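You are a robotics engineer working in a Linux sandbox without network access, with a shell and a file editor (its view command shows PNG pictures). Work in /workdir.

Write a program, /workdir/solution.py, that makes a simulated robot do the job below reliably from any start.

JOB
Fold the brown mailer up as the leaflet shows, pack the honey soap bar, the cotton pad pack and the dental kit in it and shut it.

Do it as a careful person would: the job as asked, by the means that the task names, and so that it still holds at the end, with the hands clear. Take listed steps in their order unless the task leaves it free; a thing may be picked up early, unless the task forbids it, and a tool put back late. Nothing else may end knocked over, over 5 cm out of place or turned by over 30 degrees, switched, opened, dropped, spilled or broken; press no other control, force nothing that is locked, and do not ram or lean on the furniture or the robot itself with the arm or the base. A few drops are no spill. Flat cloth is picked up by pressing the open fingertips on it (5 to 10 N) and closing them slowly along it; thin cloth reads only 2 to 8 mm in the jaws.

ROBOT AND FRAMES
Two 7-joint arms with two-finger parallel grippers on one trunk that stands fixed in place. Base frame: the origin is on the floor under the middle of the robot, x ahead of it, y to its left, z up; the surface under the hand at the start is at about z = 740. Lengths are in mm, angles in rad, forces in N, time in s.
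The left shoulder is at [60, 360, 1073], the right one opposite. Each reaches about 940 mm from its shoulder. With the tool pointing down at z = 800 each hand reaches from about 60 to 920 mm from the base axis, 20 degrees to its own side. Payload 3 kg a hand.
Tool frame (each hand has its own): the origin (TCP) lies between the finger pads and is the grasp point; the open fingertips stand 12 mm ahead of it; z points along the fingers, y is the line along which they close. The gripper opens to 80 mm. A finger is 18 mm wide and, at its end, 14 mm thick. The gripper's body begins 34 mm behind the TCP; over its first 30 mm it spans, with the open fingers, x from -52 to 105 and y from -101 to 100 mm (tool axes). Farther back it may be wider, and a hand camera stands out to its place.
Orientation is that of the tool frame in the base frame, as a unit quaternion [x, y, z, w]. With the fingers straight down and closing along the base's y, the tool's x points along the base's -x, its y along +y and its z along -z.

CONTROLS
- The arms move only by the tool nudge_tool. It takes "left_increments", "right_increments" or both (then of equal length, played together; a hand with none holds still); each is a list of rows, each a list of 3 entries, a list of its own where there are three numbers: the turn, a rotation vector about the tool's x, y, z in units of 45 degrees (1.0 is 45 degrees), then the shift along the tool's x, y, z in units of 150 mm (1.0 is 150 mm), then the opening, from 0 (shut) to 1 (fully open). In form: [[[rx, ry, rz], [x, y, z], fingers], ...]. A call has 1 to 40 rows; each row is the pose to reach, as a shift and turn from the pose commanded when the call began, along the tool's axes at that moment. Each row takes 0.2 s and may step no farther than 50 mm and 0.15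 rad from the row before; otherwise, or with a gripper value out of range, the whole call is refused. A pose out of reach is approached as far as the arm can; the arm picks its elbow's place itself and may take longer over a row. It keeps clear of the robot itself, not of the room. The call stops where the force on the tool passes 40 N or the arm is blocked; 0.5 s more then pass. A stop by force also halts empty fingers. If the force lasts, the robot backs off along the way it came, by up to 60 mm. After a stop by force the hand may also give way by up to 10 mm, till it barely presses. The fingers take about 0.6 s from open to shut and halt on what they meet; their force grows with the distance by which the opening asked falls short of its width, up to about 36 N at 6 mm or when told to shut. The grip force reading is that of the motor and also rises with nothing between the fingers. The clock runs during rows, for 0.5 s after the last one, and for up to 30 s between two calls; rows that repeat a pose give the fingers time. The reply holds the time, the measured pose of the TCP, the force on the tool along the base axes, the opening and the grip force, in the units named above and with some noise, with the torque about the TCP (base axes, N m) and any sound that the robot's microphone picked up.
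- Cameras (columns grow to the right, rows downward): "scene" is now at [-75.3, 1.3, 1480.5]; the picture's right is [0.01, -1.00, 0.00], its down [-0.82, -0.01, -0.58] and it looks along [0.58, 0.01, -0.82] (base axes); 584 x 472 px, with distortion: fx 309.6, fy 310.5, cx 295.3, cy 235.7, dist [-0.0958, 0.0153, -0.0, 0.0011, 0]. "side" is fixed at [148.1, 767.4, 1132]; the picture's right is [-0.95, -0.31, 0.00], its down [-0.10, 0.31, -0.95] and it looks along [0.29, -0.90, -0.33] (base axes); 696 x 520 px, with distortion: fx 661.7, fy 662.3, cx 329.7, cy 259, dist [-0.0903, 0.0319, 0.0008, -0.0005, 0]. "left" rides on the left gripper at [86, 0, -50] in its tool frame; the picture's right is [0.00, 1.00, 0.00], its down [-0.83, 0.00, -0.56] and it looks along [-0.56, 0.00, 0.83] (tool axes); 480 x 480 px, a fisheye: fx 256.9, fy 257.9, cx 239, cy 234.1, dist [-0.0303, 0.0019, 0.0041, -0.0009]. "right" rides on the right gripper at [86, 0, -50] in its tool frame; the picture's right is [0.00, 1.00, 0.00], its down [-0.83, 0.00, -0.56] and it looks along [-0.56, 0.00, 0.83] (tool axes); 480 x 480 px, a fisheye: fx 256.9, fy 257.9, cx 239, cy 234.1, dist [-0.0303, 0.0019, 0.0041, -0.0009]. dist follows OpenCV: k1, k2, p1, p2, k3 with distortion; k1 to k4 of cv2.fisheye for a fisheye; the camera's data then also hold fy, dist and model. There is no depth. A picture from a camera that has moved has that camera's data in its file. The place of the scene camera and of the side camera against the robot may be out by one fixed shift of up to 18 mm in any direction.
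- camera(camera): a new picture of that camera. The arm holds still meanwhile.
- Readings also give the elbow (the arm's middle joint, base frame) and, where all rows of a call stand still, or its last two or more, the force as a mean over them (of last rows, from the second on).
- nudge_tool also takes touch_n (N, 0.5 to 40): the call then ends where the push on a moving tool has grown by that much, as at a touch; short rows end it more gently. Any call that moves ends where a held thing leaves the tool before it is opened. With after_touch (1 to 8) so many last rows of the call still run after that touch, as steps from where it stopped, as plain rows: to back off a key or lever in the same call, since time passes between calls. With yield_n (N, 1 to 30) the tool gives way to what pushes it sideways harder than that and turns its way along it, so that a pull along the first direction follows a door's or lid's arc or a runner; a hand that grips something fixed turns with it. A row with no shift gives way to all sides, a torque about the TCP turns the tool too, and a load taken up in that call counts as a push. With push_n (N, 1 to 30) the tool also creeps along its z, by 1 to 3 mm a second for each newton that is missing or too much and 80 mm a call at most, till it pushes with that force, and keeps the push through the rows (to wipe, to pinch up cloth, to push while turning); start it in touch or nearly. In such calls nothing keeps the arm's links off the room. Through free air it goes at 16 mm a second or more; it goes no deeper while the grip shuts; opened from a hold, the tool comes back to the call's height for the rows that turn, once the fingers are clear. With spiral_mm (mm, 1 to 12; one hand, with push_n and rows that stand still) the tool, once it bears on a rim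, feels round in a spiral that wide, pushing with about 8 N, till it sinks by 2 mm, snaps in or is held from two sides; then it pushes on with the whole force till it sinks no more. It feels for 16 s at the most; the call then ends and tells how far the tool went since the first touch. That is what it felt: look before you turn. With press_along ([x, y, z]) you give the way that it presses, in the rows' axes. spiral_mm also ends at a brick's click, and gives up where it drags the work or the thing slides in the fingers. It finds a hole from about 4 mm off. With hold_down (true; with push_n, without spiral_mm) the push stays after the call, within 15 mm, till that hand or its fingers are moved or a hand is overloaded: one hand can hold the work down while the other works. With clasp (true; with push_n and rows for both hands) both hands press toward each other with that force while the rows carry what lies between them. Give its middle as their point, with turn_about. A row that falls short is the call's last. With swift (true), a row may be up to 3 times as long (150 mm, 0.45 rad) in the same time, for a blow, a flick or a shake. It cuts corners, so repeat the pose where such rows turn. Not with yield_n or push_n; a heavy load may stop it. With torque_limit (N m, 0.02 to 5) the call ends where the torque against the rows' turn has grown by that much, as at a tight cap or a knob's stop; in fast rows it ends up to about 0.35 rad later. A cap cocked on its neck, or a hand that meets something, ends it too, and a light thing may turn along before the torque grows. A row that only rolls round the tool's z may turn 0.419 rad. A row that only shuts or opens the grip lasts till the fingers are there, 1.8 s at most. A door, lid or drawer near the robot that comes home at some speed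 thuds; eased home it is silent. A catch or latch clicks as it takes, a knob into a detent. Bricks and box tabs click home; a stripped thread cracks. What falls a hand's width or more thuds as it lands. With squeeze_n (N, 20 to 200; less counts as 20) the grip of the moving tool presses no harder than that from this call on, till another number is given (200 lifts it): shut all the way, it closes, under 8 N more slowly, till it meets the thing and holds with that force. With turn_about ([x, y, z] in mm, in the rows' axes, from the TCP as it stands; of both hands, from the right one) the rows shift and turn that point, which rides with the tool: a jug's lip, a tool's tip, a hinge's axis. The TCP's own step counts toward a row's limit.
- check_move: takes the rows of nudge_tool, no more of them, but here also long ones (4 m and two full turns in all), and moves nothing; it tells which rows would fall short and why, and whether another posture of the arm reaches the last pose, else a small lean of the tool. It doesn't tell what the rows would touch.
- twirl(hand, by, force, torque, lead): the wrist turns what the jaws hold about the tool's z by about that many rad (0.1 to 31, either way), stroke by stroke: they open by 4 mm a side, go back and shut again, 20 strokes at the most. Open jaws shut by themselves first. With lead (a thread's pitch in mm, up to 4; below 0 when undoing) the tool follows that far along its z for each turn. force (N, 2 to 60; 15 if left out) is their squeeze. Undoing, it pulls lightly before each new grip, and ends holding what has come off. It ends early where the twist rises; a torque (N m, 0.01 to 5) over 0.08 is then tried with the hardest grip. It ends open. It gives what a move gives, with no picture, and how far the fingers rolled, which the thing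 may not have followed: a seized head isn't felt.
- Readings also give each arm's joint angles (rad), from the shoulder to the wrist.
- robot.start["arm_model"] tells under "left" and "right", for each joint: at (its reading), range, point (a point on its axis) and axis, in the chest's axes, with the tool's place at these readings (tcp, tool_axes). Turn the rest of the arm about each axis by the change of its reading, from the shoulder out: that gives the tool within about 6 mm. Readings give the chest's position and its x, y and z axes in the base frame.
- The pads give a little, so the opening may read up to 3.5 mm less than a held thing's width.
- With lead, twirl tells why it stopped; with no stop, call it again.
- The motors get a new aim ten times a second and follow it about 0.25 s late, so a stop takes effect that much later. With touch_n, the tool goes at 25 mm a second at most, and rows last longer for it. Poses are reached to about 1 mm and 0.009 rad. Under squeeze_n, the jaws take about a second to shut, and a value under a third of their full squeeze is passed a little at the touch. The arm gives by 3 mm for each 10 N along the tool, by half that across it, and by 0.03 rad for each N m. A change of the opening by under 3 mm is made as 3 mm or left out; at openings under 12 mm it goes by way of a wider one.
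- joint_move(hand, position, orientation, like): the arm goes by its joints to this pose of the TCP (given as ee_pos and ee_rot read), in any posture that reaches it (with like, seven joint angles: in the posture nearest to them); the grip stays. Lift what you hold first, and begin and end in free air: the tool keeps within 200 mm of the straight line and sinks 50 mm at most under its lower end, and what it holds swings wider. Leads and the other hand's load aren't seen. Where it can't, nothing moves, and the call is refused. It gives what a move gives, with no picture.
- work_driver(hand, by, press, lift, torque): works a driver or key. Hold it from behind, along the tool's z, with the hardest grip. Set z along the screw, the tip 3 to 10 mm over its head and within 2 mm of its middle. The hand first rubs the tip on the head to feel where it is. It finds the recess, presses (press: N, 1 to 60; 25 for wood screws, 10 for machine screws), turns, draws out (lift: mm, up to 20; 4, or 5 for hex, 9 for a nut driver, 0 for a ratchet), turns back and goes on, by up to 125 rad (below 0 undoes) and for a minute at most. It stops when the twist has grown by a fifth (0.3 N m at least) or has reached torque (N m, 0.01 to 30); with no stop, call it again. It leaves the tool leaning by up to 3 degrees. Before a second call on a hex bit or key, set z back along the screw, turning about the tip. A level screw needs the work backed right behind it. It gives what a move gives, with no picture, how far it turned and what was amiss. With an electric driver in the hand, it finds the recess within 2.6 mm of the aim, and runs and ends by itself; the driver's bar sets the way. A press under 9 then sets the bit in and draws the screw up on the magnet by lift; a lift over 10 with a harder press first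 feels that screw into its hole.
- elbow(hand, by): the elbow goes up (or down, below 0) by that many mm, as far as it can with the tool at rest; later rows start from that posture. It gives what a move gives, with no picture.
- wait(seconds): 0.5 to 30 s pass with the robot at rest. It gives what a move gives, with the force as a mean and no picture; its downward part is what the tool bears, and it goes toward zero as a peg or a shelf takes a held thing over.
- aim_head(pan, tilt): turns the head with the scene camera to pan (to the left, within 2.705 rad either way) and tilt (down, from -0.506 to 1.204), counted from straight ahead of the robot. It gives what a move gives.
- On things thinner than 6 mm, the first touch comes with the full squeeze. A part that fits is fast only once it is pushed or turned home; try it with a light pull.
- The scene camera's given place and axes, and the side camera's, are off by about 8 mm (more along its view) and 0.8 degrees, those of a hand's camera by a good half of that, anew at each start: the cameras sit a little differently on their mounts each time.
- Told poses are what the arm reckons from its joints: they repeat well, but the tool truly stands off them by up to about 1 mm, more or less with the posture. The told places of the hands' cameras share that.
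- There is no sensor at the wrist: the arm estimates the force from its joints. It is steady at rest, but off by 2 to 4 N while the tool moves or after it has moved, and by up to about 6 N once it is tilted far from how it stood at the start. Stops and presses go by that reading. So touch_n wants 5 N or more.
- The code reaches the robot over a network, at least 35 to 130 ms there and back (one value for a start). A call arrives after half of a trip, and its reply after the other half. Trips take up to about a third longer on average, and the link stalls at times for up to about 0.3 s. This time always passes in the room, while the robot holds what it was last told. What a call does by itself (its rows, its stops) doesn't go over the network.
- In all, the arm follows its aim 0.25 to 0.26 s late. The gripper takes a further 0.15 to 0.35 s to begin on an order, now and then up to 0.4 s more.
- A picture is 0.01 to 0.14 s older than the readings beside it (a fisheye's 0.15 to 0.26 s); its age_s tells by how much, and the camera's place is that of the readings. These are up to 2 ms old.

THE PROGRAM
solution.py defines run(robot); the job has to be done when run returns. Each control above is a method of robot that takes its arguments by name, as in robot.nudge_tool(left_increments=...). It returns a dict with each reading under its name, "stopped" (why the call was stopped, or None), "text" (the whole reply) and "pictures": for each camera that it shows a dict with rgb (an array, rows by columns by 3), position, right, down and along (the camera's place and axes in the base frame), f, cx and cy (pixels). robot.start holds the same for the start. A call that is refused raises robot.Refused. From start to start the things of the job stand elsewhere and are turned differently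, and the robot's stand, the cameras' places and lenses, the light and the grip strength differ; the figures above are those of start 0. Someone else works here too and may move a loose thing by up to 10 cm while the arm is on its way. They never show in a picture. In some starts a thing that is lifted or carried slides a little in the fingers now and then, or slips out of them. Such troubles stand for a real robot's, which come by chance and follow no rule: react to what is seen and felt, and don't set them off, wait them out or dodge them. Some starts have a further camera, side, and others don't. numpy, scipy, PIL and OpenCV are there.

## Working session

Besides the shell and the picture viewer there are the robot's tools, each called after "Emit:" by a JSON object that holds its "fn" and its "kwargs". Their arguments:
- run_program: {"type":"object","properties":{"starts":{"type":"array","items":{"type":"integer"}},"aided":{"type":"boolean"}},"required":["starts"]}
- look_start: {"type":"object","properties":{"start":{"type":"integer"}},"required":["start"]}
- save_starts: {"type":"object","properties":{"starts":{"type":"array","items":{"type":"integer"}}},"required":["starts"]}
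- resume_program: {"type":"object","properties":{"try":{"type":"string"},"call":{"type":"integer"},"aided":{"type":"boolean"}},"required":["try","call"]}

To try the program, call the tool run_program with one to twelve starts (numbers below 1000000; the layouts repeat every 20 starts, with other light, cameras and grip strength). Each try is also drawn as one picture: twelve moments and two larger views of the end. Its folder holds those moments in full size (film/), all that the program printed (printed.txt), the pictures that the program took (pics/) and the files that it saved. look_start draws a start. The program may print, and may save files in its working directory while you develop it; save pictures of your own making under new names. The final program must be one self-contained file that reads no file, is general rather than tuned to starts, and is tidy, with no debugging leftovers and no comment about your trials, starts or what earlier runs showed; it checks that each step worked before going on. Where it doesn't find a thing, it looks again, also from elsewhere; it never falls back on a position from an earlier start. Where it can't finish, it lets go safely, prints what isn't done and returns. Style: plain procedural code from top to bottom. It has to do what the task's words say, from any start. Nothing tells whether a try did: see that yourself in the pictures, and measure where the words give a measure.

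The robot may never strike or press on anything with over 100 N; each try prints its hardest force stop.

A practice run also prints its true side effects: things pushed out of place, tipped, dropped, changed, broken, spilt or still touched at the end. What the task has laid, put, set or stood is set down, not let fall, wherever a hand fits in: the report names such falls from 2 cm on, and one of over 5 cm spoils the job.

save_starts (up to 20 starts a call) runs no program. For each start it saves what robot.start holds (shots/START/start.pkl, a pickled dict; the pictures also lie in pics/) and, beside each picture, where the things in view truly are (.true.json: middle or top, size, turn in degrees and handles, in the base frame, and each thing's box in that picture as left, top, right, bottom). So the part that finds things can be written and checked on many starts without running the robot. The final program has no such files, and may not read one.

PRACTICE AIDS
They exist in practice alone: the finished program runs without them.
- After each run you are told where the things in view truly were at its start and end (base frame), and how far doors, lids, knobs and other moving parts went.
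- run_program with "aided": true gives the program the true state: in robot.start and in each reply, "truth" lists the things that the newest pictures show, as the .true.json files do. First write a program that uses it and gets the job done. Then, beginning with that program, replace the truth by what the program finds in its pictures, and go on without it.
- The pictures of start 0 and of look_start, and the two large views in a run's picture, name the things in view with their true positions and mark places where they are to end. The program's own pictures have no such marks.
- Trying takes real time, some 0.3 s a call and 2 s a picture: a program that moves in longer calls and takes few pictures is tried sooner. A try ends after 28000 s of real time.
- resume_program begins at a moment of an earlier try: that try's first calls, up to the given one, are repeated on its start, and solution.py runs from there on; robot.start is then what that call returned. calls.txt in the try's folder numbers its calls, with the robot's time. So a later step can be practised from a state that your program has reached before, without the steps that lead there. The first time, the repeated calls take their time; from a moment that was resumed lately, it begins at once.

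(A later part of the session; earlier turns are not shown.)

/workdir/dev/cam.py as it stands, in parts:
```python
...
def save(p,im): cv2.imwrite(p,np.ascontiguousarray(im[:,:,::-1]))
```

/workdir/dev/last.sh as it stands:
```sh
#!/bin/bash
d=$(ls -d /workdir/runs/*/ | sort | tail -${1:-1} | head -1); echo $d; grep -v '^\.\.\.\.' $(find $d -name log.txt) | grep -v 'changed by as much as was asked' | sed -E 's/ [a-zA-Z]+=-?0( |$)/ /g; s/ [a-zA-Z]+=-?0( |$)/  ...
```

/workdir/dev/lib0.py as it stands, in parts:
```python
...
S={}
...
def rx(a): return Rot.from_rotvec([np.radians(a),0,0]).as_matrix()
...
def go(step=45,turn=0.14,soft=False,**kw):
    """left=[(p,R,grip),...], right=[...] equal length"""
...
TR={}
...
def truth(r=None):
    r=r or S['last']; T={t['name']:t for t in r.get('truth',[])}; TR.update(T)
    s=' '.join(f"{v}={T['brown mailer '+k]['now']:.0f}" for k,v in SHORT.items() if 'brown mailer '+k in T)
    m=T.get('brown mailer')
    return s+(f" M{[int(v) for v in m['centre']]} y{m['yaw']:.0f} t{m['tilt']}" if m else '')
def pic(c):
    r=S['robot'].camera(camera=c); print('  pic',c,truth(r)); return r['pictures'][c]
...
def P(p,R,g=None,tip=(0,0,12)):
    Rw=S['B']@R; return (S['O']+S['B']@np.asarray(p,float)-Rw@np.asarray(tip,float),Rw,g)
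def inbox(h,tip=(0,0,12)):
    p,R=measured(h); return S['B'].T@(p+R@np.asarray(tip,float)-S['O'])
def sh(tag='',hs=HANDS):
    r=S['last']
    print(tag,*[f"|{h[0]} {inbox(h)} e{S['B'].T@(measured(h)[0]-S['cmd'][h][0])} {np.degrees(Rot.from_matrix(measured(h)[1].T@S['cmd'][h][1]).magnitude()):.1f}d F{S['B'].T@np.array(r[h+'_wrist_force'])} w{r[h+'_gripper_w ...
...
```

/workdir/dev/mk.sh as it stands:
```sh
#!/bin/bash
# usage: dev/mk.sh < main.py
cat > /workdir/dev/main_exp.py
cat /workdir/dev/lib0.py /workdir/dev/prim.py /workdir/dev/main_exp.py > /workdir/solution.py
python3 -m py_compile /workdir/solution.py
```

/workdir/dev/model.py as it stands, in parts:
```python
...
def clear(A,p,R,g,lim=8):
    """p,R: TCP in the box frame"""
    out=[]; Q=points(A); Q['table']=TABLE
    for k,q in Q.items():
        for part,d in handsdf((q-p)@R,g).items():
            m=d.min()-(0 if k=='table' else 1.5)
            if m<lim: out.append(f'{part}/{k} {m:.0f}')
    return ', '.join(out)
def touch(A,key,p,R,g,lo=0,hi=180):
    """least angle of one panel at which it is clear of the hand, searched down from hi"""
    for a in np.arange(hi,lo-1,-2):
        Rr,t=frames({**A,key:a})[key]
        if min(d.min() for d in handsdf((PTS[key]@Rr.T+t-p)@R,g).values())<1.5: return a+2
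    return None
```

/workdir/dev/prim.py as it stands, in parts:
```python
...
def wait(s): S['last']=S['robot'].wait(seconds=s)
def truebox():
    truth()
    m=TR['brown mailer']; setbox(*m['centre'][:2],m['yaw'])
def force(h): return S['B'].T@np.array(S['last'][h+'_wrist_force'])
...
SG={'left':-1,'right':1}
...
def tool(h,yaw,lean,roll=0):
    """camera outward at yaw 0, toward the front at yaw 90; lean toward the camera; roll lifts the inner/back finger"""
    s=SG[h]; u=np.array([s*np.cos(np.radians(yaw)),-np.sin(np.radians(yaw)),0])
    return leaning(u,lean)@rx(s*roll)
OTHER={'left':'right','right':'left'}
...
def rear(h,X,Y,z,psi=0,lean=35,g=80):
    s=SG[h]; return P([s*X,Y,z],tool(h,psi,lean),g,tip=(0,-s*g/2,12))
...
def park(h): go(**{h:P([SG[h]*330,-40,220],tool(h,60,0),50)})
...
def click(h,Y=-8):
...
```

```bash
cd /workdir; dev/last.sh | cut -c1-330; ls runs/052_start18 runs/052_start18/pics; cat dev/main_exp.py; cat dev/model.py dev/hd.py
```

```text
/workdir/runs/052_start18/
start |l [-300.1 -20.2 150.2] e[0. 0. 0.] 0.0d F[2.2 0.5 -1.7] w51 q[0.3 -0. 0.6 0.3] |r [94.6 -7.1 22.8] e[0. 0. 0.] 0.0d F[0.4 -4.8 12. ] w20 q[-0.7 0.9 0.4 -0.5] F=87 B=88 lfe=80 rfe=90 rbe=90 ro=90 rt=81 ri=98 rw=1 M[509, -164, 741] y-85 t0
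up |r [95.4 -8.2 22.8] e[0.7 -0.1 -4.2] 0.4d F[-0.1 -1.2 -0.3] w44 q[-0.7 0.9 0.4 -0.5] F=87 B=88 lfe=80 rfe=90 rbe=90 ro=90 rt=82 ri=98 rw=1 M[510, -165, 741] y-85 t0
 pic scene lfe=80 rfe=90 lbe=73 ro=90 rt=82 rw=1 M[510, -165, 741] y-85 t0
at |l [-61.5 -59. 36.2] e[0.5 -0.2 0.5] 0.3d F[0.1 1.6 -1.5] w57 q[0.4 -0.5 0.8 -0.2] F=87 B=88 lfe=80 rfe=90 lbe=73 ri=98 M[510, -165, 741] y-85 t0
grab |l [-61.3 -57.5 36.2] e[0.8 -0.1 0.5] 0.3d F[0.4 1.7 -0.3] w3 q[0.4 -0.5 0.8 -0.3] F=90 B=88 lfe=80 rfe=90 lbe=73 ri=98 M[510, -165, 742] y-85 t0
roll |l [-109.2 -57.7 51.7] e[0.5 -0.2 3.7] 0.4d F[1.8 1.3 3.1] w3 q[0.8 -0.7 -0.4 -0.7] F=90 B=87 lfe=87 rfe=90 lbe=86 lo=58 lt=1 ri=98 M[506, -117, 825] y-85 t58
down |l [-61.5 -58. 36.8] e[0.4 -0.5 1.1] 0.7d F[0.2 2.2 2.9] w3 q[0.4 -0.5 0.8 -0.3] F=90 B=88 lfe=87 rfe=90 lbe=84 lo=30 lt=1 ri=98 M[510, -164, 742] y-85 t0
letgo |l [-62. -61.8 115.3] e[0.1 -0.2 0.7] 0.3d F[0.9 1.1 -0.3] w56 q[0.4 -0.4 0.9 -0.3] F=90 B=88 lfe=87 lbe=84 lo=30 lt=1 rt=82 M[508, -165, 741] y-85 t0
 pic scene lfe=87 rfe=90 lo=30 lt=1 ro=90 rt=82 ri=98 rw=1 M[508, -165, 741] y-85 t0
MARK
at |r [56.1 -59.1 31.7] e[0.2 -0.3 -4.5] 0.5d F[1.7 -0.5 1.1] w55 q[-2.3 0.3 0.1 -1.8] F=90 B=88 lfe=87 rfe=90 lbe=84 rbe=90 ro=90 rt=82 ri=98 rw=1 M[508, -165, 741] y-85 t0
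grab |r [56.9 -57.8 32. ] e[1. -0.2 -4.2] 0.1d F[0.8 -0.5 -0.3] w3 q[-2.4 0.4 0.2 -1.9] F=90 B=88 lfe=87 rfe=90 lbe=84 rbe=90 ro=90 rt=82 ri=98 rw=1 M[508, -165, 742] y-85 t0
up50 |l [-235.3 -8.4 73.6] e[0.3 -0.5 0.2] 0.3d F[0.1 2.2 -1.3] w80 q[0.2 0.6 0.3 0.1] F=90 B=88 rfe=90 rbe=90 lo=46 lt=3 li=3 ro=90 rt=82 ri=98 M[508, -165, 742] y-85 t0
up70 |l [-195.5 -8.6 94.2] e[-0.3 -0.6 2.5] 0.6d F[-1.9 0.7 1.9] w80 q[0.2 0.5 0.3 0.3] F=89 lfe=87 rfe=90 rbe=90 lo=60 lt=9 li=8 ro=90 rt=82 ri=98 M[508, -166, 741] y-85 t0
up88 |l [-154.6 -8.5 95.2] e[-0.5 -0.5 0. ] 0.2d F[0.4 2.4 -0.4] w80 q[0.1 0.4 0.3 0.4] F=89 lfe=89 rfe=90 rbe=90 lo=84 lt=6 li=6 ro=90 rt=82 ri=98 M[508, -166, 741] y-85 t0
80,102 |l [-131.5 -8.2 88.8] e[-0.3 -0.2 0.5] 0.3d F[-3.1 2.3 -0.1] w79 q[0.1 0.4 0.3 0.5] F=89 lfe=90 rfe=90 lbe=90 lo=90 lt=18 li=12 ro=90 rt=82 ri=98 M[508, -166, 742] y-85 t0
66,95 |l [-118.2 -8.3 81.6] e[-1. -0.4 0.3] 0.2d F[-2. 3. -1.5] w79 q[0.1 0.4 0.3 0.5] F=89 lfe=90 rfe=90 lbe=90 lo=90 lt=39 li=12 ro=90 rt=82 ri=98 M[508, -166, 742] y-85 t0
56,84 |l [-106.9 -8.6 71.2] e[0.2 -0.6 0.9] 0.3d F[-1.7 2.3 -1.1] w80 q[0.1 0.4 0.3 0.5] F=89 lfe=90 rfe=90 lbe=90 lo=90 lt=59 li=11 ro=90 rt=82 ri=98 M[509, -166, 742] y-85 t0
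 pic side F=89 lfe=90 rfe=90 lbe=90 lo=90 lt=59 li=11 ro=90 rt=82 ri=98 M[509, -166, 742] y-85 t0
56,70 |l [-106.9 -8.8 58. ] e[0.2 -0.8 1.7] 0.5d F[2. 1.2 3.2] w80 q[0.1 0.4 0.3 0.5] F=89 lfe=90 rfe=90 lbe=89 lo=88 lt=84 li=11 ro=90 rt=82 ri=98 M[508, -166, 741] y-85 t0
56,55 |l [-106.8 -8.6 43.2] e[0.3 -0.6 1.9] 0.6d F[2.4 1.3 3.8] w80 q[0.2 0.4 0.3 0.5] F=89 lfe=90 rfe=90 lbe=89 rbe=90 lo=88 lt=99 li=23 ro=90 rt=82 ri=98 M[508, -166, 741] y-85 t0
56,40 |l [-106.4 -8.9 27.5] e[0.7 -0.9 1.2] 0.5d F[0.9 0.6 2.7] w80 q[0.2 0.4 0.2 0.5] F=89 lfe=89 rfe=90 lbe=90 rbe=90 lo=89 lt=98 li=45 ro=90 rt=82 ri=98 M[508, -166, 741] y-85 t0
56,30 |l [-106.4 -8.9 17.7] e[0.7 -1. 1.4] 0.5d F[1.1 0.1 1.1] w80 q[0.2 0.4 0.2 0.4] F=89 lfe=90 rfe=90 lbe=89 rbe=90 lo=89 lt=98 li=52 ro=90 rt=82 ri=98 M[508, -166, 741] y-85 t0
 pic side F=89 lfe=90 rfe=90 lbe=89 rbe=90 lo=89 lt=98 li=52 ro=90 rt=82 ri=98 M[508, -166, 741] y-85 t0
both |l [-106.4 -8.9 17.7] e[0.7 -1. 1.4] 0.5d F[1.1 0.1 1.1] w80 q[0.2 0.4 0.2 0.4] |r [57. -57.6 31.2] e[1.1 0.6 1. ] 0.2d F[1. 0.3 10.6] w3 q[-2.4 0.3 0.1 -1.9] F=89 lfe=90 rfe=90 lbe=89 rbe=90 lo=89 lt=98 li=52 ro=90 rt=82 ri=98 M[508, -166, 741] y-85 t0
round |l [-93. -10. 22.4] e[3.1 -2. 2.4] 0.4d F[4.3 -3.4 2.4] w30 q[0.1 0.4 0.2 0.5] F=89 lfe=90 rfe=90 lbe=89 rbe=90 lo=89 lt=98 li=64 ro=90 rt=82 ri=98 M[508, -163, 741] y-85 t0
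letgo |r [56.9 -61.1 110.7] e[1. 0.4 -4.4] 0.3d F[1.8 -0.7 -0.3] w56 q[-1.9 0.6 0.4 -2. ] F=88 B=88 lfe=89 rfe=90 lbe=89 lo=89 lt=98 li=62 ro=90 rt=82 ri=98 M[508, -159, 741] y-85 t0
released |l [-95.2 -7.8 22.6] e[0.8 0.1 2.6] 0.4d F[1.8 0.1 4.1] w29 q[0.1 0.4 0.2 0.5] F=88 B=88 lfe=90 rfe=90 lbe=90 lo=89 lt=98 li=62 ri=98 M[508, -159, 741] y-85 t0
upright |l [-92.4 -8.6 25.2] e[0.6 -0.5 0.2] 0.4d F[1.5 0.8 -1.2] w24 q[-0.1 0.2 0.5 0.8] F=88 B=88 lfe=89 rfe=90 lbe=89 lo=89 lt=98 li=64 ri=98 M[509, -160, 742] y-85 t0
shut |l [-93.9 -8. 26.1] e[1. 0.1 1.1] 0.8d F[0.9 1.8 0.8] w20 q[-0.1 0.2 0.5 0.7] F=88 B=88 lfe=90 rfe=90 lbe=90 lo=90 lt=86 li=79 ri=98 M[509, -160, 742] y-85 t1
Traceback (most recent call last):
 File "solution.py", line 95, in run
 try: main(robot)
 ~~~~^^^^^^^
 File "solution.py", line 296, in main
 lock('left',release=release); park('left'); pic('scene'); pic('side')
 ~~~~^^^^^^^^^^^^^^^^^^^^^^^^
 File "solution.py", line 276, in lock
 click(h,Y)
 ~~~~~^^^^^
 File "solution.py", line 281, in click
 if S['last'][h+'_gripper_width']>12: raise Stop('wall not closed')
 ^^^^^^^^^^^^^^^^^^^^^^^^^^^^^
<run_path>.Stop: wall not closed

end |l [-93.9 -8. 26.1] e[1. 0.1 1.1] 0.8d F[0.9 1.8 0.8] w20 q[-0.1 0.2 0.5 0.7] |r [330.5 -40.1 216.3] e[0.5 -0.1 -3.7] 0.3d F[0.4 -1.9 -0.9] w50 q[-1.9 0.4 0.8 -1.2] F=88 B=88 lfe=90 rfe=90 lbe=90 lo=90 lt=86 li=79 ri=98 M[509, -160, 742] y-85 t1
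runs/052_start18:
calls.txt
film
film.png
log.txt
pics
printed.txt
solution.py

runs/052_start18/pics:
169_scene.json
169_scene.png
181_scene.json
181_scene.png
193_side.json
193_side.png
199_side.json
199_side.png
def main(robot):
    truebox(); sh('start'); h='right'; H=[h]; Y=-8; X=inbox(h)[0]
    def at(z,g): return P([X,Y,z],tool(h,90,0),g)
    go(right=[at(27,20)]+[at(27,44)]*3,step=3); sh('up',H)
    go(right=at(100,40)); park('right'); pic('scene'); truebox()
    K=dict(X=60,out=-10)
    grab('left',88,**K); crease('left',**K); letgo('left',88,**K); park('left'); pic('scene'); truebox(); print('MARK')
    grab('right',88,X=60,out=20); go(right=[pinch('right',89,0,d=(0,0,-6),X=60,out=20)]*3); truebox()
    rollwall2('left'); sh('both')
    def release(): letgo('right',88,X=60,out=20); park('right')
    lock('left',release=release); park('left'); pic('scene'); pic('side')
import numpy as np, cv2
from scipy.spatial.transform import Rotation as Rot
def rot(a,d): return Rot.from_rotvec(np.asarray(a,float)*np.radians(d)).as_matrix()
def rect(x0,x1,y0,y1): return [(x0,y0),(x1,y0),(x1,y1),(x0,y1)]
PAN={'M':(None,None,None,rect(-98,98,-57.5,57.5)),
 'F':('M',(0,-57.5),(0,-1),rect(-95,95,-122.5,-57.5)),'B':('M',(0,57.5),(0,1),rect(-95,95,57.5,122.4)),
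 'L':('B',(0,122.4),(0,1),rect(-87,87,122.4,234)),'T':('L',(0,234),(0,1),[(-81,234),(81,234),(81,275),(75,287),(63,292.5),(-63,292.5),(-75,287),(-81,275)])}
for s,n in ((-1,'l'),(1,'r')):
    m=lambda P,t=1:[(s*x,t*y) for x,y in P]
    ear=[(95,60),(148,60),(148,103),(123,120),(95,121)]
    PAN[n+'fe']=('F',(s*95,0),(s,0),m(ear,-1)); PAN[n+'be']=('B',(s*95,0),(s,0),m(ear))
    PAN[n+'o']=('M',(s*98.3,0),(s,0),m(rect(98.3,163.3,-58,58))); PAN[n+'t']=(n+'o',(s*163.3,0),(s,0),m(rect(163.3,170.1,-56,56)))
    PAN[n+'i']=(n+'t',(s*170.1,0),(s,0),m([(170.1,-54),(232,-51),(232,51),(170.1,54)]))
    PAN[n+'w']=('L',(s*87,0),(s,0),m([(87,125),(106,131),(123,141),(135,156),(141,173),(141,207),(87,227)]))
def frames(A):
    T={'M':(np.eye(3),np.zeros(3))}
    for k,(par,hp,u,_) in PAN.items():
        if par is None: continue
        Q=rot(np.cross([u[0],u[1],0],[0,0,1]),A.get(k,0)); h=np.array([hp[0],hp[1],1.5]); R,t=T[par]
        T[k]=(R@Q,R@(h-Q@h)+t)
    return T
def fill(P,d=3):
    P=np.array(P,np.float32); o=[]
    for a,b in zip(P,np.roll(P,-1,0)):
        n=int(np.linalg.norm(b-a)/1.5)+1; o+=[a+(b-a)*i/n for i in range(n)]
    for x in np.arange(P[:,0].min(),P[:,0].max(),d):
        for y in np.arange(P[:,1].min(),P[:,1].max(),d):
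            if cv2.pointPolygonTest(P,(float(x),float(y)),False)>0: o.append((x,y))
    o=np.array(o); return np.c_[o,np.full(len(o),1.5)]
PTS={k:fill(v[3]) for k,v in PAN.items()}
def points(A):
    return {k:PTS[k]@R.T+t for k,(R,t) in frames(A).items()}
def sbox(p,lo,hi):
    d=np.maximum(lo-p,p-hi); return np.linalg.norm(np.maximum(d,0),axis=1)+np.minimum(d.max(1),0)
def handsdf(p,g):
    o={}; z=p[:,2]; n=len(p); c=lambda *a:np.column_stack([np.broadcast_to(v,n) for v in a])
    t=np.interp(z,[-34,-5,12],[27,15,13]); w=np.interp(z,[-34,12],[10.5,9])
    o['f+']=sbox(p,c(-w,g/2,-34),c(w,g/2+t,12)); o['f-']=sbox(p,c(-w,-g/2-t,-34),c(w,-g/2,12))
    b=np.interp(z,[-80,-34],[32,20]); o['body']=sbox(p,c(-b,-101,-100),c(b,101,-34))
    o['bbox']=sbox(p,c(-52,-16,-88),c(-20,16,-50)); o['cam']=np.minimum(sbox(p,c(75,-12,-88),c(105,12,-50)),sbox(p,c(0,-12,-100),c(90,12,-80)))
    o['wrist']=np.maximum(np.hypot(p[:,0],p[:,1])-48,np.maximum(z+100,-300-z))
    return o
TABLE=np.array([(x,y,0.) for x in range(-450,451,6) for y in range(-350,400,6)])
def clear(A,p,R,g,lim=8):
    """p,R: TCP in the box frame"""
    out=[]; Q=points(A); Q['table']=TABLE
    for k,q in Q.items():
        for part,d in handsdf((q-p)@R,g).items():
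            m=d.min()-(0 if k=='table' else 1.5)
            if m<lim: out.append(f'{part}/{k} {m:.0f}')
    return ', '.join(out)
def touch(A,key,p,R,g,lo=0,hi=180):
    """least angle of one panel at which it is clear of the hand, searched down from hi"""
    for a in np.arange(hi,lo-1,-2):
        Rr,t=frames({**A,key:a})[key]
        if min(d.min() for d in handsdf((PTS[key]@Rr.T+t-p)@R,g).values())<1.5: return a+2
    return None
import sys; sys.path.insert(0,'/workdir/dev')
exec(open('/workdir/dev/lib0.py').read()); exec(open('/workdir/dev/prim.py').read())
import model as M
setbox(0,0,0); S['O']=np.zeros(3)
```

View /workdir/start0/pics/000_scene.png

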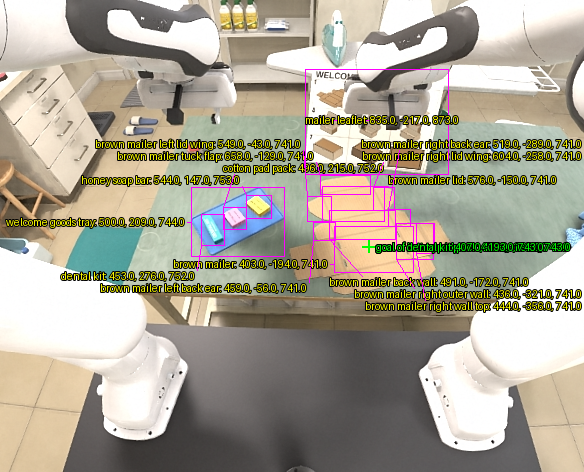

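```bash
cd /workdir; ls runs/052_start18/film; cat runs/052_start18/calls.txt | tail -30 | cut -c1-200; cat dev/mont.py; cat runs/051_start18/log.txt | cut -c1-330 | head -30
```

```text
00_349s.png
01_349s.png
02_364s.png
03_364s.png
04_385s.png
05_385s.png
06_394s.png
07_394s.png
08_415s.png
09_415s.png
10_434s.png
11_434s.png
135 385.1 s nudge_tool
136 387.1 s nudge_tool
137 389.5 s nudge_tool
138 391.0 s nudge_tool
139 394.0 s nudge_tool
140 394.1 s camera
141 397.8 s nudge_tool
142 399.6 s nudge_tool
143 400.8 s nudge_tool
144 401.9 s nudge_tool
145 405.1 s nudge_tool
146 406.9 s nudge_tool
147 408.7 s nudge_tool
148 410.4 s nudge_tool
149 411.8 s nudge_tool
150 413.0 s nudge_tool
151 414.1 s nudge_tool
152 414.2 s camera
153 415.4 s nudge_tool
154 416.6 s nudge_tool
155 417.7 s nudge_tool
156 418.7 s nudge_tool
157 418.8 s camera
158 420.3 s nudge_tool
159 422.3 s nudge_tool
160 425.1 s nudge_tool
161 426.7 s nudge_tool
162 430.1 s nudge_tool
163 431.4 s nudge_tool
164 433.6 s nudge_tool
import sys,glob
from PIL import Image, ImageDraw
def mont(files,out,cols=3,crop=None,scale=1):
    ims=[Image.open(f).convert('RGB') for f in files]
    if crop: ims=[i.crop(crop) for i in ims]
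    ims=[i.resize((int(i.width*scale),int(i.height*scale)),Image.LANCZOS) for i in ims]
    w=max(i.width for i in ims);h=max(i.height for i in ims)
    W=Image.new('RGB',(w*cols,h*((len(ims)+cols-1)//cols)))
    for k,i in enumerate(ims):
        ImageDraw.Draw(i).text((3,3),files[k].split('/')[-1],fill=(255,0,0)); W.paste(i,(k%cols*w,k//cols*h))
    W.save(out)
if __name__=='__main__':
    mont(sys.argv[3:],sys.argv[1],int(sys.argv[2]))
start |l [-300.   -21.   150.1] e[0. 0. 0.] 0.0d F[ 2.3  0.6 -1.7] w51 q[ 0.3 -0.   0.6  0.3] |r [95.  -8.6 24.2] e[0. 0. 0.] 0.0d F[ 1.5 -1.   3. ] w9 q[-0.7  0.9  0.4 -0.5] F=82 B=83 L=-0 lfe=80 rfe=90 li=-0 ro=90 rt=70 ri=110 rw=1 M[510, -164, 742] y-85 t0
open 24.1 [ 0.6 -1.5  2.9] [82.6, 82.6, 89.9, 70.3, 108.8]
z21 23.8 [ 0.6 -3.   8.1] [82.7, 82.7, 89.9, 72.1, 107.0]
  still 23.5 [-1.  -3.   8.2] [82.9, 82.9, 90.0, 74.5, 104.7]
z19 22.9 [ 0.1 -4.9 12.4] [83.1, 83.2, 90.0, 79.0, 100.3]
NOTE heard: click, click
Traceback (most recent call last):
  File "solution.py", line 95, in run
    try: main(robot)
         ~~~~^^^^^^^
  File "solution.py", line 295, in main
    go(right=[at(z,20)]*5); sh2(f'  still')
    ~~^^^^^^^^^^^^^^^^^^^^
  File "solution.py", line 63, in go
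    print('NOTE',l); S['seen'].add(l[30:90] if 'as much as' in l else '')
                     ~^^^^^^^^
KeyError: 'seen'

end |l [-300.2  -21.2  150.2] e[-0.1 -0.2  0.1] 0.0d F[ 2.2  0.5 -1.7] w51 q[ 0.3 -0.   0.6  0.3] |r [94.5 -8.2 22.7] e[-0.5 -0.3  3.7] 0.5d F[ 0.4 -4.8 12. ] w20 q[-0.7  0.9  0.4 -0.5] F=87 B=88 L=-0 lfe=80 rfe=90 li=-0 ro=90 rt=81 ri=98 rw=1 M[509, -164, 741] y-85 t0
```

View /workdir/runs/052_start18/pics/199_side.png

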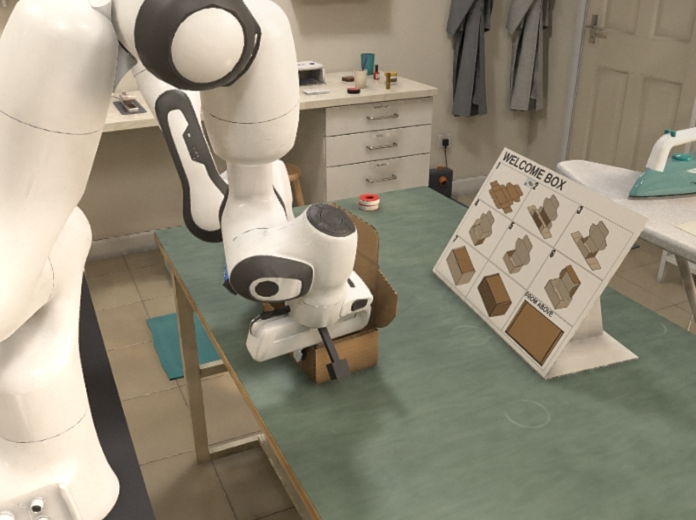

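```bash
cd /workdir; dev/mk.sh <<'E'
def main(robot):
    truebox(); sh('start'); h='left'; H=[h]; Y=-8
    def at(z,g,roll=0): return P([-95,Y,z],tool(h,90,0,roll),g)
    S['cmd'][h]=at(25,0)[:2]; S['grip'][h]=0
    def st(t): 
        truth(); print(t,inbox(h),force(h),S['last'][h+'_gripper_width'],S['last'][h+'_grip_force'],[TR['brown mailer '+k]['now'] for k in ('left outer wall','left wall top','left inner wall')],TR['brown mailer']['tilt'],S['last']['clock'])
    for i in range(4):
        w=S['last'][h+'_gripper_width']
        if w<12: break
        go(left=[at(25,w+5)]*3); st('open')
        go(left=[at(25,0)]*5); st('shut')
    if S['last'][h+'_gripper_width']>12:
        for r in (4,8,12):
            go(left=[at(25,0,r)]*3); st(f'roll{r}')
        go(left=[at(25,0,0)]*3); st('roll0')
    click(h,Y); park('left'); pic('scene'); pic('side')
E
```

```text
(no output)
```

Emit:
{"fn": "resume_program", "kwargs": {"try": "052_start18", "call": 164, "aided": true}}

```text
start 18: the program ran to its end; ended at 455 s after 12 calls; force stops 0; side effects: none; picture: runs/053_start18/film.png
truly, at the start (base frame, mm): brown mailer middle [505.0, -161.0, 741.0], turned -86.0 degrees; honey soap bar middle [500.0, 195.0, 753.0], turned -99.0 degrees; brown mailer inside top [509.0, -160.0, 743.0], turned -86.0 degrees; cotton pad pack middle [578.0, 167.0, 752.0], turned -106.0 degrees; dental kit middle [648.0, 143.0, 752.0], turned -112.0 degrees; brown mailer right back ear middle [603.0, -274.0, 741.0], turned to 0.0 degrees (shut 90.0, open 0.0); brown mailer right outer wall middle [515.0, -291.0, 741.0], turned to -0.0 degrees (shut 90.0, open 0.0); brown mailer right wall top middle [518.0, -327.0, 741.0], turned to 0.0 degrees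 (shut 90.0, open 0.0); brown mailer back wall middle [595.0, -154.0, 741.0], turned to -0.0 degrees (shut 90.0, open 0.0); brown mailer right inner wall middle [520.0, -362.0, 741.0], turned to 0.0 degrees (shut 90.0, open 0.0); brown mailer right lid wing middle [692.0, -258.0, 741.0], turned to 0.0 degrees (shut 90.0, open 0.0); brown mailer right front ear middle [426.0, -288.0, 741.0], turned to -0.0 degrees (shut 90.0, open 0.0); welcome goods tray middle [571.0, 170.0, 744.0], turned -109.0 degrees; brown mailer lid middle [683.0, -147.0, 741.0], turned to -0.0 degrees (shut 90.0, open 0.0); brown mailer front wall middle [415.0, -168.0, 741.0], turned to 0.0 degrees (shut 90.0, open 0.0); brown mailer left back ear middle [584.0, -34.0, 741.0], turned to 0.0 degrees (shut 90.0, open 0.0)
truly, at the end (base frame, mm): brown mailer middle [510.0, -165.0, 741.0], turned -85.0 degrees; honey soap bar middle [500.0, 195.0, 753.0], turned -99.0 degrees; brown mailer inside top [514.0, -165.0, 743.0], turned -85.0 degrees; cotton pad pack middle [578.0, 167.0, 752.0], turned -106.0 degrees; dental kit middle [648.0, 143.0, 752.0], turned -112.0 degrees; brown mailer right lid wing middle [579.0, -271.0, 863.0], turned to 0.6 degrees (shut 90.0, open 0.0); welcome goods tray middle [571.0, 170.0, 744.0], turned -109.0 degrees; brown mailer left lid wing middle [559.0, -49.0, 863.0], turned to 0.2 degrees (shut 90.0, open 0.0); brown mailer right wall top middle [518.0, -260.0, 807.0], turned to 81.8 degrees (shut 90.0, open 0.0); brown mailer left wall top middle [501.0, -70.0, 807.0], turned to 84.0 degrees (shut 90.0, open 0.0); brown mailer right outer wall middle [518.0, -263.0, 774.0], turned to 89.6 degrees (shut 90.0, open 0.0); brown mailer right front ear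 middle [486.0, -263.0, 773.0], turned to 89.5 degrees (shut 90.0, open 0.0); brown mailer left outer wall middle [501.0, -67.0, 774.0], turned to 89.6 degrees (shut 90.0, open 0.0); brown mailer left front ear middle [469.0, -73.0, 773.0], turned to 89.7 degrees (shut 90.0, open 0.0); brown mailer right inner wall middle [518.0, -256.0, 775.0], turned to 97.5 degrees (shut 90.0, open 0.0); brown mailer left inner wall middle [501.0, -74.0, 775.0], turned to 95.3 degrees (shut 90.0, open 0.0)
truly, parts that move: brown mailer right back ear turns from 90 (shut) to 0 (open) degrees: 0 at the start, 0 to 89.5 on the way, 89.5 at the end; brown mailer right outer wall turns from 90 (shut) to 0 (open) degrees: -0 at the start, -0 to 89.8 on the way, 89.6 at the end; brown mailer right wall top turns from 90 (shut) to 0 (open) degrees: 0 at the start, 0 to 81.8 on the way, 81.8 at the end; brown mailer back wall turns from 90 (shut) to 0 (open) degrees: -0 at the start, -0 to 89.2 on the way, 89.2 at the end; brown mailer right inner wall turns from 90 (shut) to 0 (open) degrees: 0 at the start, 0 to 97.9 on the way, 97.5 at the end; brown mailer right lid wing turns from 90 (shut) to 0 (open) degrees: 0 at the start, 0 to 0.7 on the way, 0.6 at the end; brown mailer right front ear turns from 90 (shut) to 0 (open) degrees: -0 at the start, -0 to 89.6 on the way, 89.5 at the end; brown mailer lid turns from 90 (shut) to 0 (open) degrees: -0 at the start, -0.4 to -0 on the way, -0.2 at the end
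```

```bash
cd /workdir; dev/last.sh | cut -c1-260
```

```text
/workdir/runs/053_start18/
start |l [-89.1 -9.5 26.2] e[0. 0. 0.] 0.0d F[0.9 1.8 0.8] w20 q[-0.1 0.2 0.5 0.7] |r [335.5 -41.3 216.3] e[0. 0. 0.] 0.0d F[0.4 -1.9 -0.9] w50 q[-1.9 0.4 0.8 -1.2] F=88 B=88 lfe=90 rfe=90 lbe=90 lo=90 lt=86 li=79 ri=98 M[509, -160, 742] y-85 t1
open [-89.2 -9.9 25.2] [1.7 2.2 -1.9] 26.0 1.5 [88.8, 89.1, 70.7] 0 435.0
shut [-89.1 -9.3 26. ] [1.7 2.8 -0.4] 18.5 18.1 [89.9, 80.6, 86.8] 0 437.5
open [-89.2 -9.6 25.2] [1.8 2.1 -2. ] 23.9 0.8 [88.8, 83.6, 78.7] 0 438.9
shut [-88.9 -10. 25.7] [2.2 2.2 0.1] 9.4 21.2 [89.9, 73.2, 107.0] 0 441.8
NOTE heard: click, click
shut |l [-89.8 -9.6 25.6] e[5.2 -1.6 0.6] 0.1d F[2.2 1.7 -2.2] w9 q[-0.1 0.2 0.5 0.8] F=89 B=89 lfe=90 rfe=90 lbe=90 lo=90 lt=80 li=100 ri=98 M[509, -165, 742] y-85 t0
open |l [-89.7 -9.6 25.6] e[5.3 -1.6 0.6] 0.1d F[2.1 1.7 -2.2] w20 q[-0.1 0.2 0.5 0.8] F=89 B=89 lfe=90 rfe=90 lbe=90 lo=90 lt=80 li=99 ri=98 M[509, -165, 741] y-85 t0
press |l [-88.1 -9.6 23. ] e[6.8 -1.7 6. ] 0.5d F[-0.7 -1.4 10.1] w20 q[-0.1 0.2 0.5 0.8] F=89 B=89 lfe=90 rfe=90 lbe=90 lo=90 lt=84 li=95 ri=98 M[510, -165, 741] y-85 t0
up |l [-89.1 -9.4 26.4] e[5.8 -1.4 0.4] 0.4d F[0.6 1.9 -1. ] w44 q[-0.1 0.2 0.5 0.8] F=89 B=89 lfe=90 rfe=90 lbe=90 lo=90 lt=84 li=95 ri=98 M[510, -165, 741] y-85 t0
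out |l [-90. -9.3 100.4] e[4.9 -1.3 0.4] 0.3d F[-0.6 2.9 -2.5] w44 q[-0.2 0.1 0.7 0.8] F=89 B=89 lfe=90 lbe=90 lo=90 lt=84 li=95 rt=82 M[510, -165, 741] y-85 t0
 pic scene lfe=90 rfe=90 lo=90 lt=84 li=95 ro=90 rt=82 ri=98 rw=1 M[510, -165, 741] y-85 t0
 pic side lfe=90 rfe=90 lo=90 lt=84 li=95 ro=90 rt=82 ri=98 rw=1 M[510, -165, 741] y-85 t0
```

```bash
cd /workdir; tail -3 runs/053_start18/calls.txt; ls runs/053_start18/pics; python3 -c "
from PIL import Image
import glob
f=sorted(glob.glob('runs/053_start18/pics/*.png'))
a=Image.open([x for x in f if 'scene' in x][-1]).crop((200,100,460,310)).resize((780,630),Image.LANCZOS)
b=Image.open([x for x in f if 'side' in x][-1]).crop((220,190,480,400)).resize((780,630),Image.LANCZOS)
W=Image.new('RGB',(1560,630)); W.paste(a,(0,0)); W.paste(b,(780,0)); W.save('/tmp/v.png')"
```

```text
174 455.2 s nudge_tool
175 455.3 s camera
176 455.4 s camera
221_scene.json
221_scene.png
222_side.json
222_side.png
```

View /tmp/v.png

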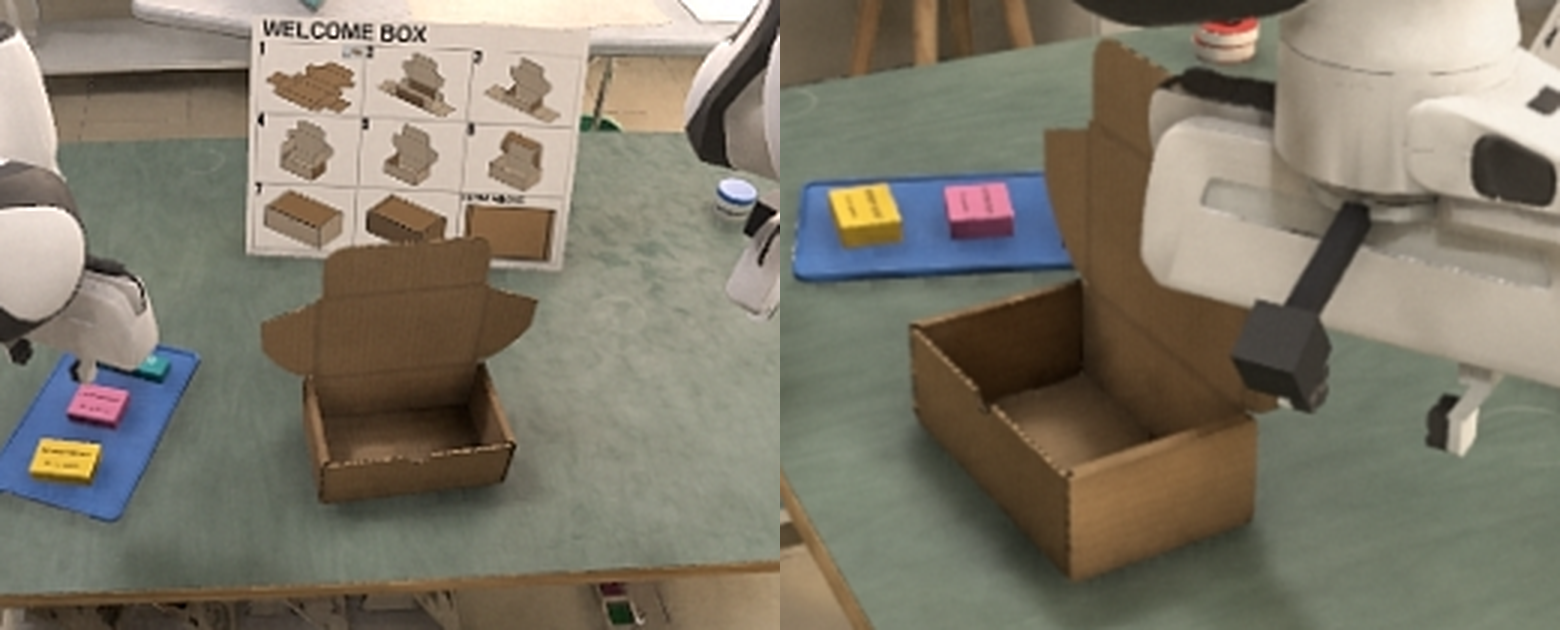

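```bash
cd /workdir
cat >> dev/prim.py <<'E'
def tuckpinch(h,X,g,L=-1,T=0,r=31,lean=10):
    u=rx(L)@Z; K=np.array([X,57.5,66.5])+111.6*u
    return P(K+r*(rx(L+T)@Z),rx(L+T)@tool(h,0,lean),g,tip=(0,0,0))
WING=((127,58,0),(122,40,0),(108,23,0),(89,12,3),(67,9,8),(53,22,14),(48,36,16),(48,44,16))
def wing(h,z=140,lean=78,dwell=12):
    H=[h]; o=OTHER[h]; s=SG[h]
    def at(X,Y,psi,z=z): return rear(h,X,Y+1.5,z,psi,lean)
    go(**{o:[tuckpinch(o,s*20,70,r=110),tuckpinch(o,s*62,70,r=90),tuckpinch(o,s*62,70)],h:[at(260,90,0,200),at(180,85,0),at(127,80,0)]}); sh('at')
    go(**{o:[tuckpinch(o,s*62,0)]*5}); sh('held',[o])
    for k in WING:
        go(**{h:at(*k)},step=6); sh(str(k),H)
    wait(dwell); sh('dwell'); pic('side')
    go(**{h:[at(*k) for k in WING[-2:2:-1]]+[at(130,5,0),at(230,5,0)]},step=15); sh('rest',H)
    go(**{o:[tuckpinch(o,s*62,g) for g in (30,70,70,70)]}); go(**{o:[tuckpinch(o,s*62,70,r=90),tuckpinch(o,-s*60,70,r=120)]}); sh('free',[o])
E
cat > /tmp/t.py <<'E'
exec(open('/workdir/dev/hd.py').read())
A=dict(F=89,B=89,lfe=90,rfe=90,lbe=90,rbe=90,lo=90,ro=90,lt=84,rt=84,li=96,ri=96)
for k in WING:
    p,R,g=rear('right',k[0],k[1]+1.5,140,k[2],78)
    a=M.touch(A,'rw',p,R,g,hi=179)
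    print(k,a,M.clear({**A,'rw':a or 0},p,R,g))
p,R,g=tuckpinch('left',62,70); print(p,R,M.clear(A,p,R,g))
E
python3 /tmp/t.py
dev/mk.sh <<'E'
def main(robot):
    truebox(); sh('start')
    wing('right'); truebox(); pic('scene')
    park('right'); go(left=P([-300,0,260],tool('left',0,20)))
    wing('left'); pic('scene'); park('left'); park('right'); pic('side'); pic('scene')
E
```

```text
(127, 58, 0) 3 f-/rw 0
(122, 40, 0) 31 f-/rw 0
(108, 23, 0) 63 f-/rw 0
(89, 12, 3) 93 f-/rw 1
(67, 9, 8) 121 f-/rw 0
(53, 22, 14) 147 f-/rw 1
(48, 36, 16) 169 f-/rw 1
(48, 44, 16) 181 f-/L 0, body/L 6, f-/rw 0, body/rw 6
[ 62.   60.  209.1] [[-1.   0.   0.2]
 [-0.   1.  -0. ]
 [-0.2 -0.  -1. ]] body/T 1, cam/T 2
```

```bash
cd /workdir; sed -i 's/r=31,lean=10/r=31,lean=5/' dev/prim.py; dev/mk.sh < <(cat dev/main_exp.py | cat) 2>/dev/null; cat dev/main_exp.py
```

```text
def main(robot):
    truebox(); sh('start')
    wing('right'); truebox(); pic('scene')
    park('right'); go(left=P([-300,0,260],tool('left',0,20)))
    wing('left'); pic('scene'); park('left'); park('right'); pic('side'); pic('scene')
```

Emit:
{"fn": "resume_program", "kwargs": {"try": "053_start18", "call": 176, "aided": true}}

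```text
start 18: the program ran to its end; ended at 550 s after 38 calls; force stops 0; side effects: none; picture: runs/054_start18/film.png
truly, at the start (base frame, mm): brown mailer middle [505.0, -161.0, 741.0], turned -86.0 degrees; honey soap bar middle [500.0, 195.0, 753.0], turned -99.0 degrees; brown mailer inside top [509.0, -160.0, 743.0], turned -86.0 degrees; cotton pad pack middle [578.0, 167.0, 752.0], turned -106.0 degrees; dental kit middle [648.0, 143.0, 752.0], turned -112.0 degrees; brown mailer right back ear middle [603.0, -274.0, 741.0], turned to 0.0 degrees (shut 90.0, open 0.0); brown mailer right outer wall middle [515.0, -291.0, 741.0], turned to -0.0 degrees (shut 90.0, open 0.0); brown mailer right wall top middle [518.0, -327.0, 741.0], turned to 0.0 degrees (shut 90.0, open 0.0); brown mailer back wall middle [595.0, -154.0, 741.0], turned to -0.0 degrees (shut 90.0, open 0.0); brown mailer right inner wall middle [520.0, -362.0, 741.0], turned to 0.0 degrees (shut 90.0, open 0.0); brown mailer right lid wing middle [692.0, -258.0, 741.0], turned to 0.0 degrees (shut 90.0, open 0.0); brown mailer right front ear middle [426.0, -288.0, 741.0], turned to -0.0 degrees (shut 90.0, open 0.0); welcome goods tray middle [571.0, 170.0, 744.0], turned -109.0 degrees; brown mailer lid middle [683.0, -147.0, 741.0], turned to -0.0 degrees (shut 90.0, open 0.0); brown mailer front wall middle [415.0, -168.0, 741.0], turned to 0.0 degrees (shut 90.0, open 0.0); brown mailer left back ear middle [584.0, -34.0, 741.0], turned to 0.0 degrees (shut 90.0, open 0.0)
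truly, at the end (base frame, mm): brown mailer middle [518.0, -164.0, 741.0], turned -85.0 degrees; honey soap bar middle [500.0, 195.0, 753.0], turned -99.0 degrees; brown mailer inside top [522.0, -164.0, 743.0], turned -85.0 degrees; cotton pad pack middle [578.0, 167.0, 752.0], turned -106.0 degrees; dental kit middle [648.0, 143.0, 752.0], turned -112.0 degrees; welcome goods tray middle [571.0, 170.0, 744.0], turned -109.0 degrees; brown mailer left lid wing middle [544.0, -80.0, 863.0], turned to 103.3 degrees (shut 90.0, open 0.0); brown mailer right lid wing middle [558.0, -243.0, 863.0], turned to 103.3 degrees (shut 90.0, open 0.0); brown mailer left wall top middle [510.0, -69.0, 807.0], turned to 84.0 degrees (shut 90.0, open 0.0); brown mailer right wall top middle [526.0, -259.0, 807.0], turned to 81.8 degrees (shut 90.0, open 0.0); brown mailer left outer wall middle [510.0, -66.0, 774.0], turned to 89.6 degrees (shut 90.0, open 0.0); brown mailer left front ear middle [478.0, -72.0, 773.0], turned to 89.7 degrees (shut 90.0, open 0.0); brown mailer right outer wall middle [527.0, -262.0, 774.0], turned to 89.6 degrees (shut 90.0, open 0.0); brown mailer left inner wall middle [510.0, -73.0, 775.0], turned to 95.3 degrees (shut 90.0, open 0.0); brown mailer right inner wall middle [526.0, -255.0, 775.0], turned to 97.5 degrees (shut 90.0, open 0.0); brown mailer right back ear middle [558.0, -256.0, 772.0], turned to 89.5 degrees (shut 90.0, open 0.0)
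truly, parts that move: brown mailer right back ear turns from 90 (shut) to 0 (open) degrees: 0 at the start, 0 to 89.5 on the way, 89.5 at the end; brown mailer right outer wall turns from 90 (shut) to 0 (open) degrees: -0 at the start, -0 to 89.6 on the way, 89.6 at the end; brown mailer right wall top turns from 90 (shut) to 0 (open) degrees: 0 at the start, 0 to 81.8 on the way, 81.8 at the end; brown mailer back wall turns from 90 (shut) to 0 (open) degrees: -0 at the start, -0 to 90.8 on the way, 90.4 at the end; brown mailer right inner wall turns from 90 (shut) to 0 (open) degrees: 0 at the start, 0 to 97.5 on the way, 97.5 at the end; brown mailer right lid wing turns from 90 (shut) to 0 (open) degrees: 0 at the start, 0 to 172 on the way, 103.3 at the end; brown mailer right front ear turns from 90 (shut) to 0 (open) degrees: -0 at the start, -0 to -0 on the way, -0 at the end; brown mailer lid turns from 90 (shut) to 0 (open) degrees: -0 at the start, -1.5 to 4.3 on the way, 0.1 at the end
```

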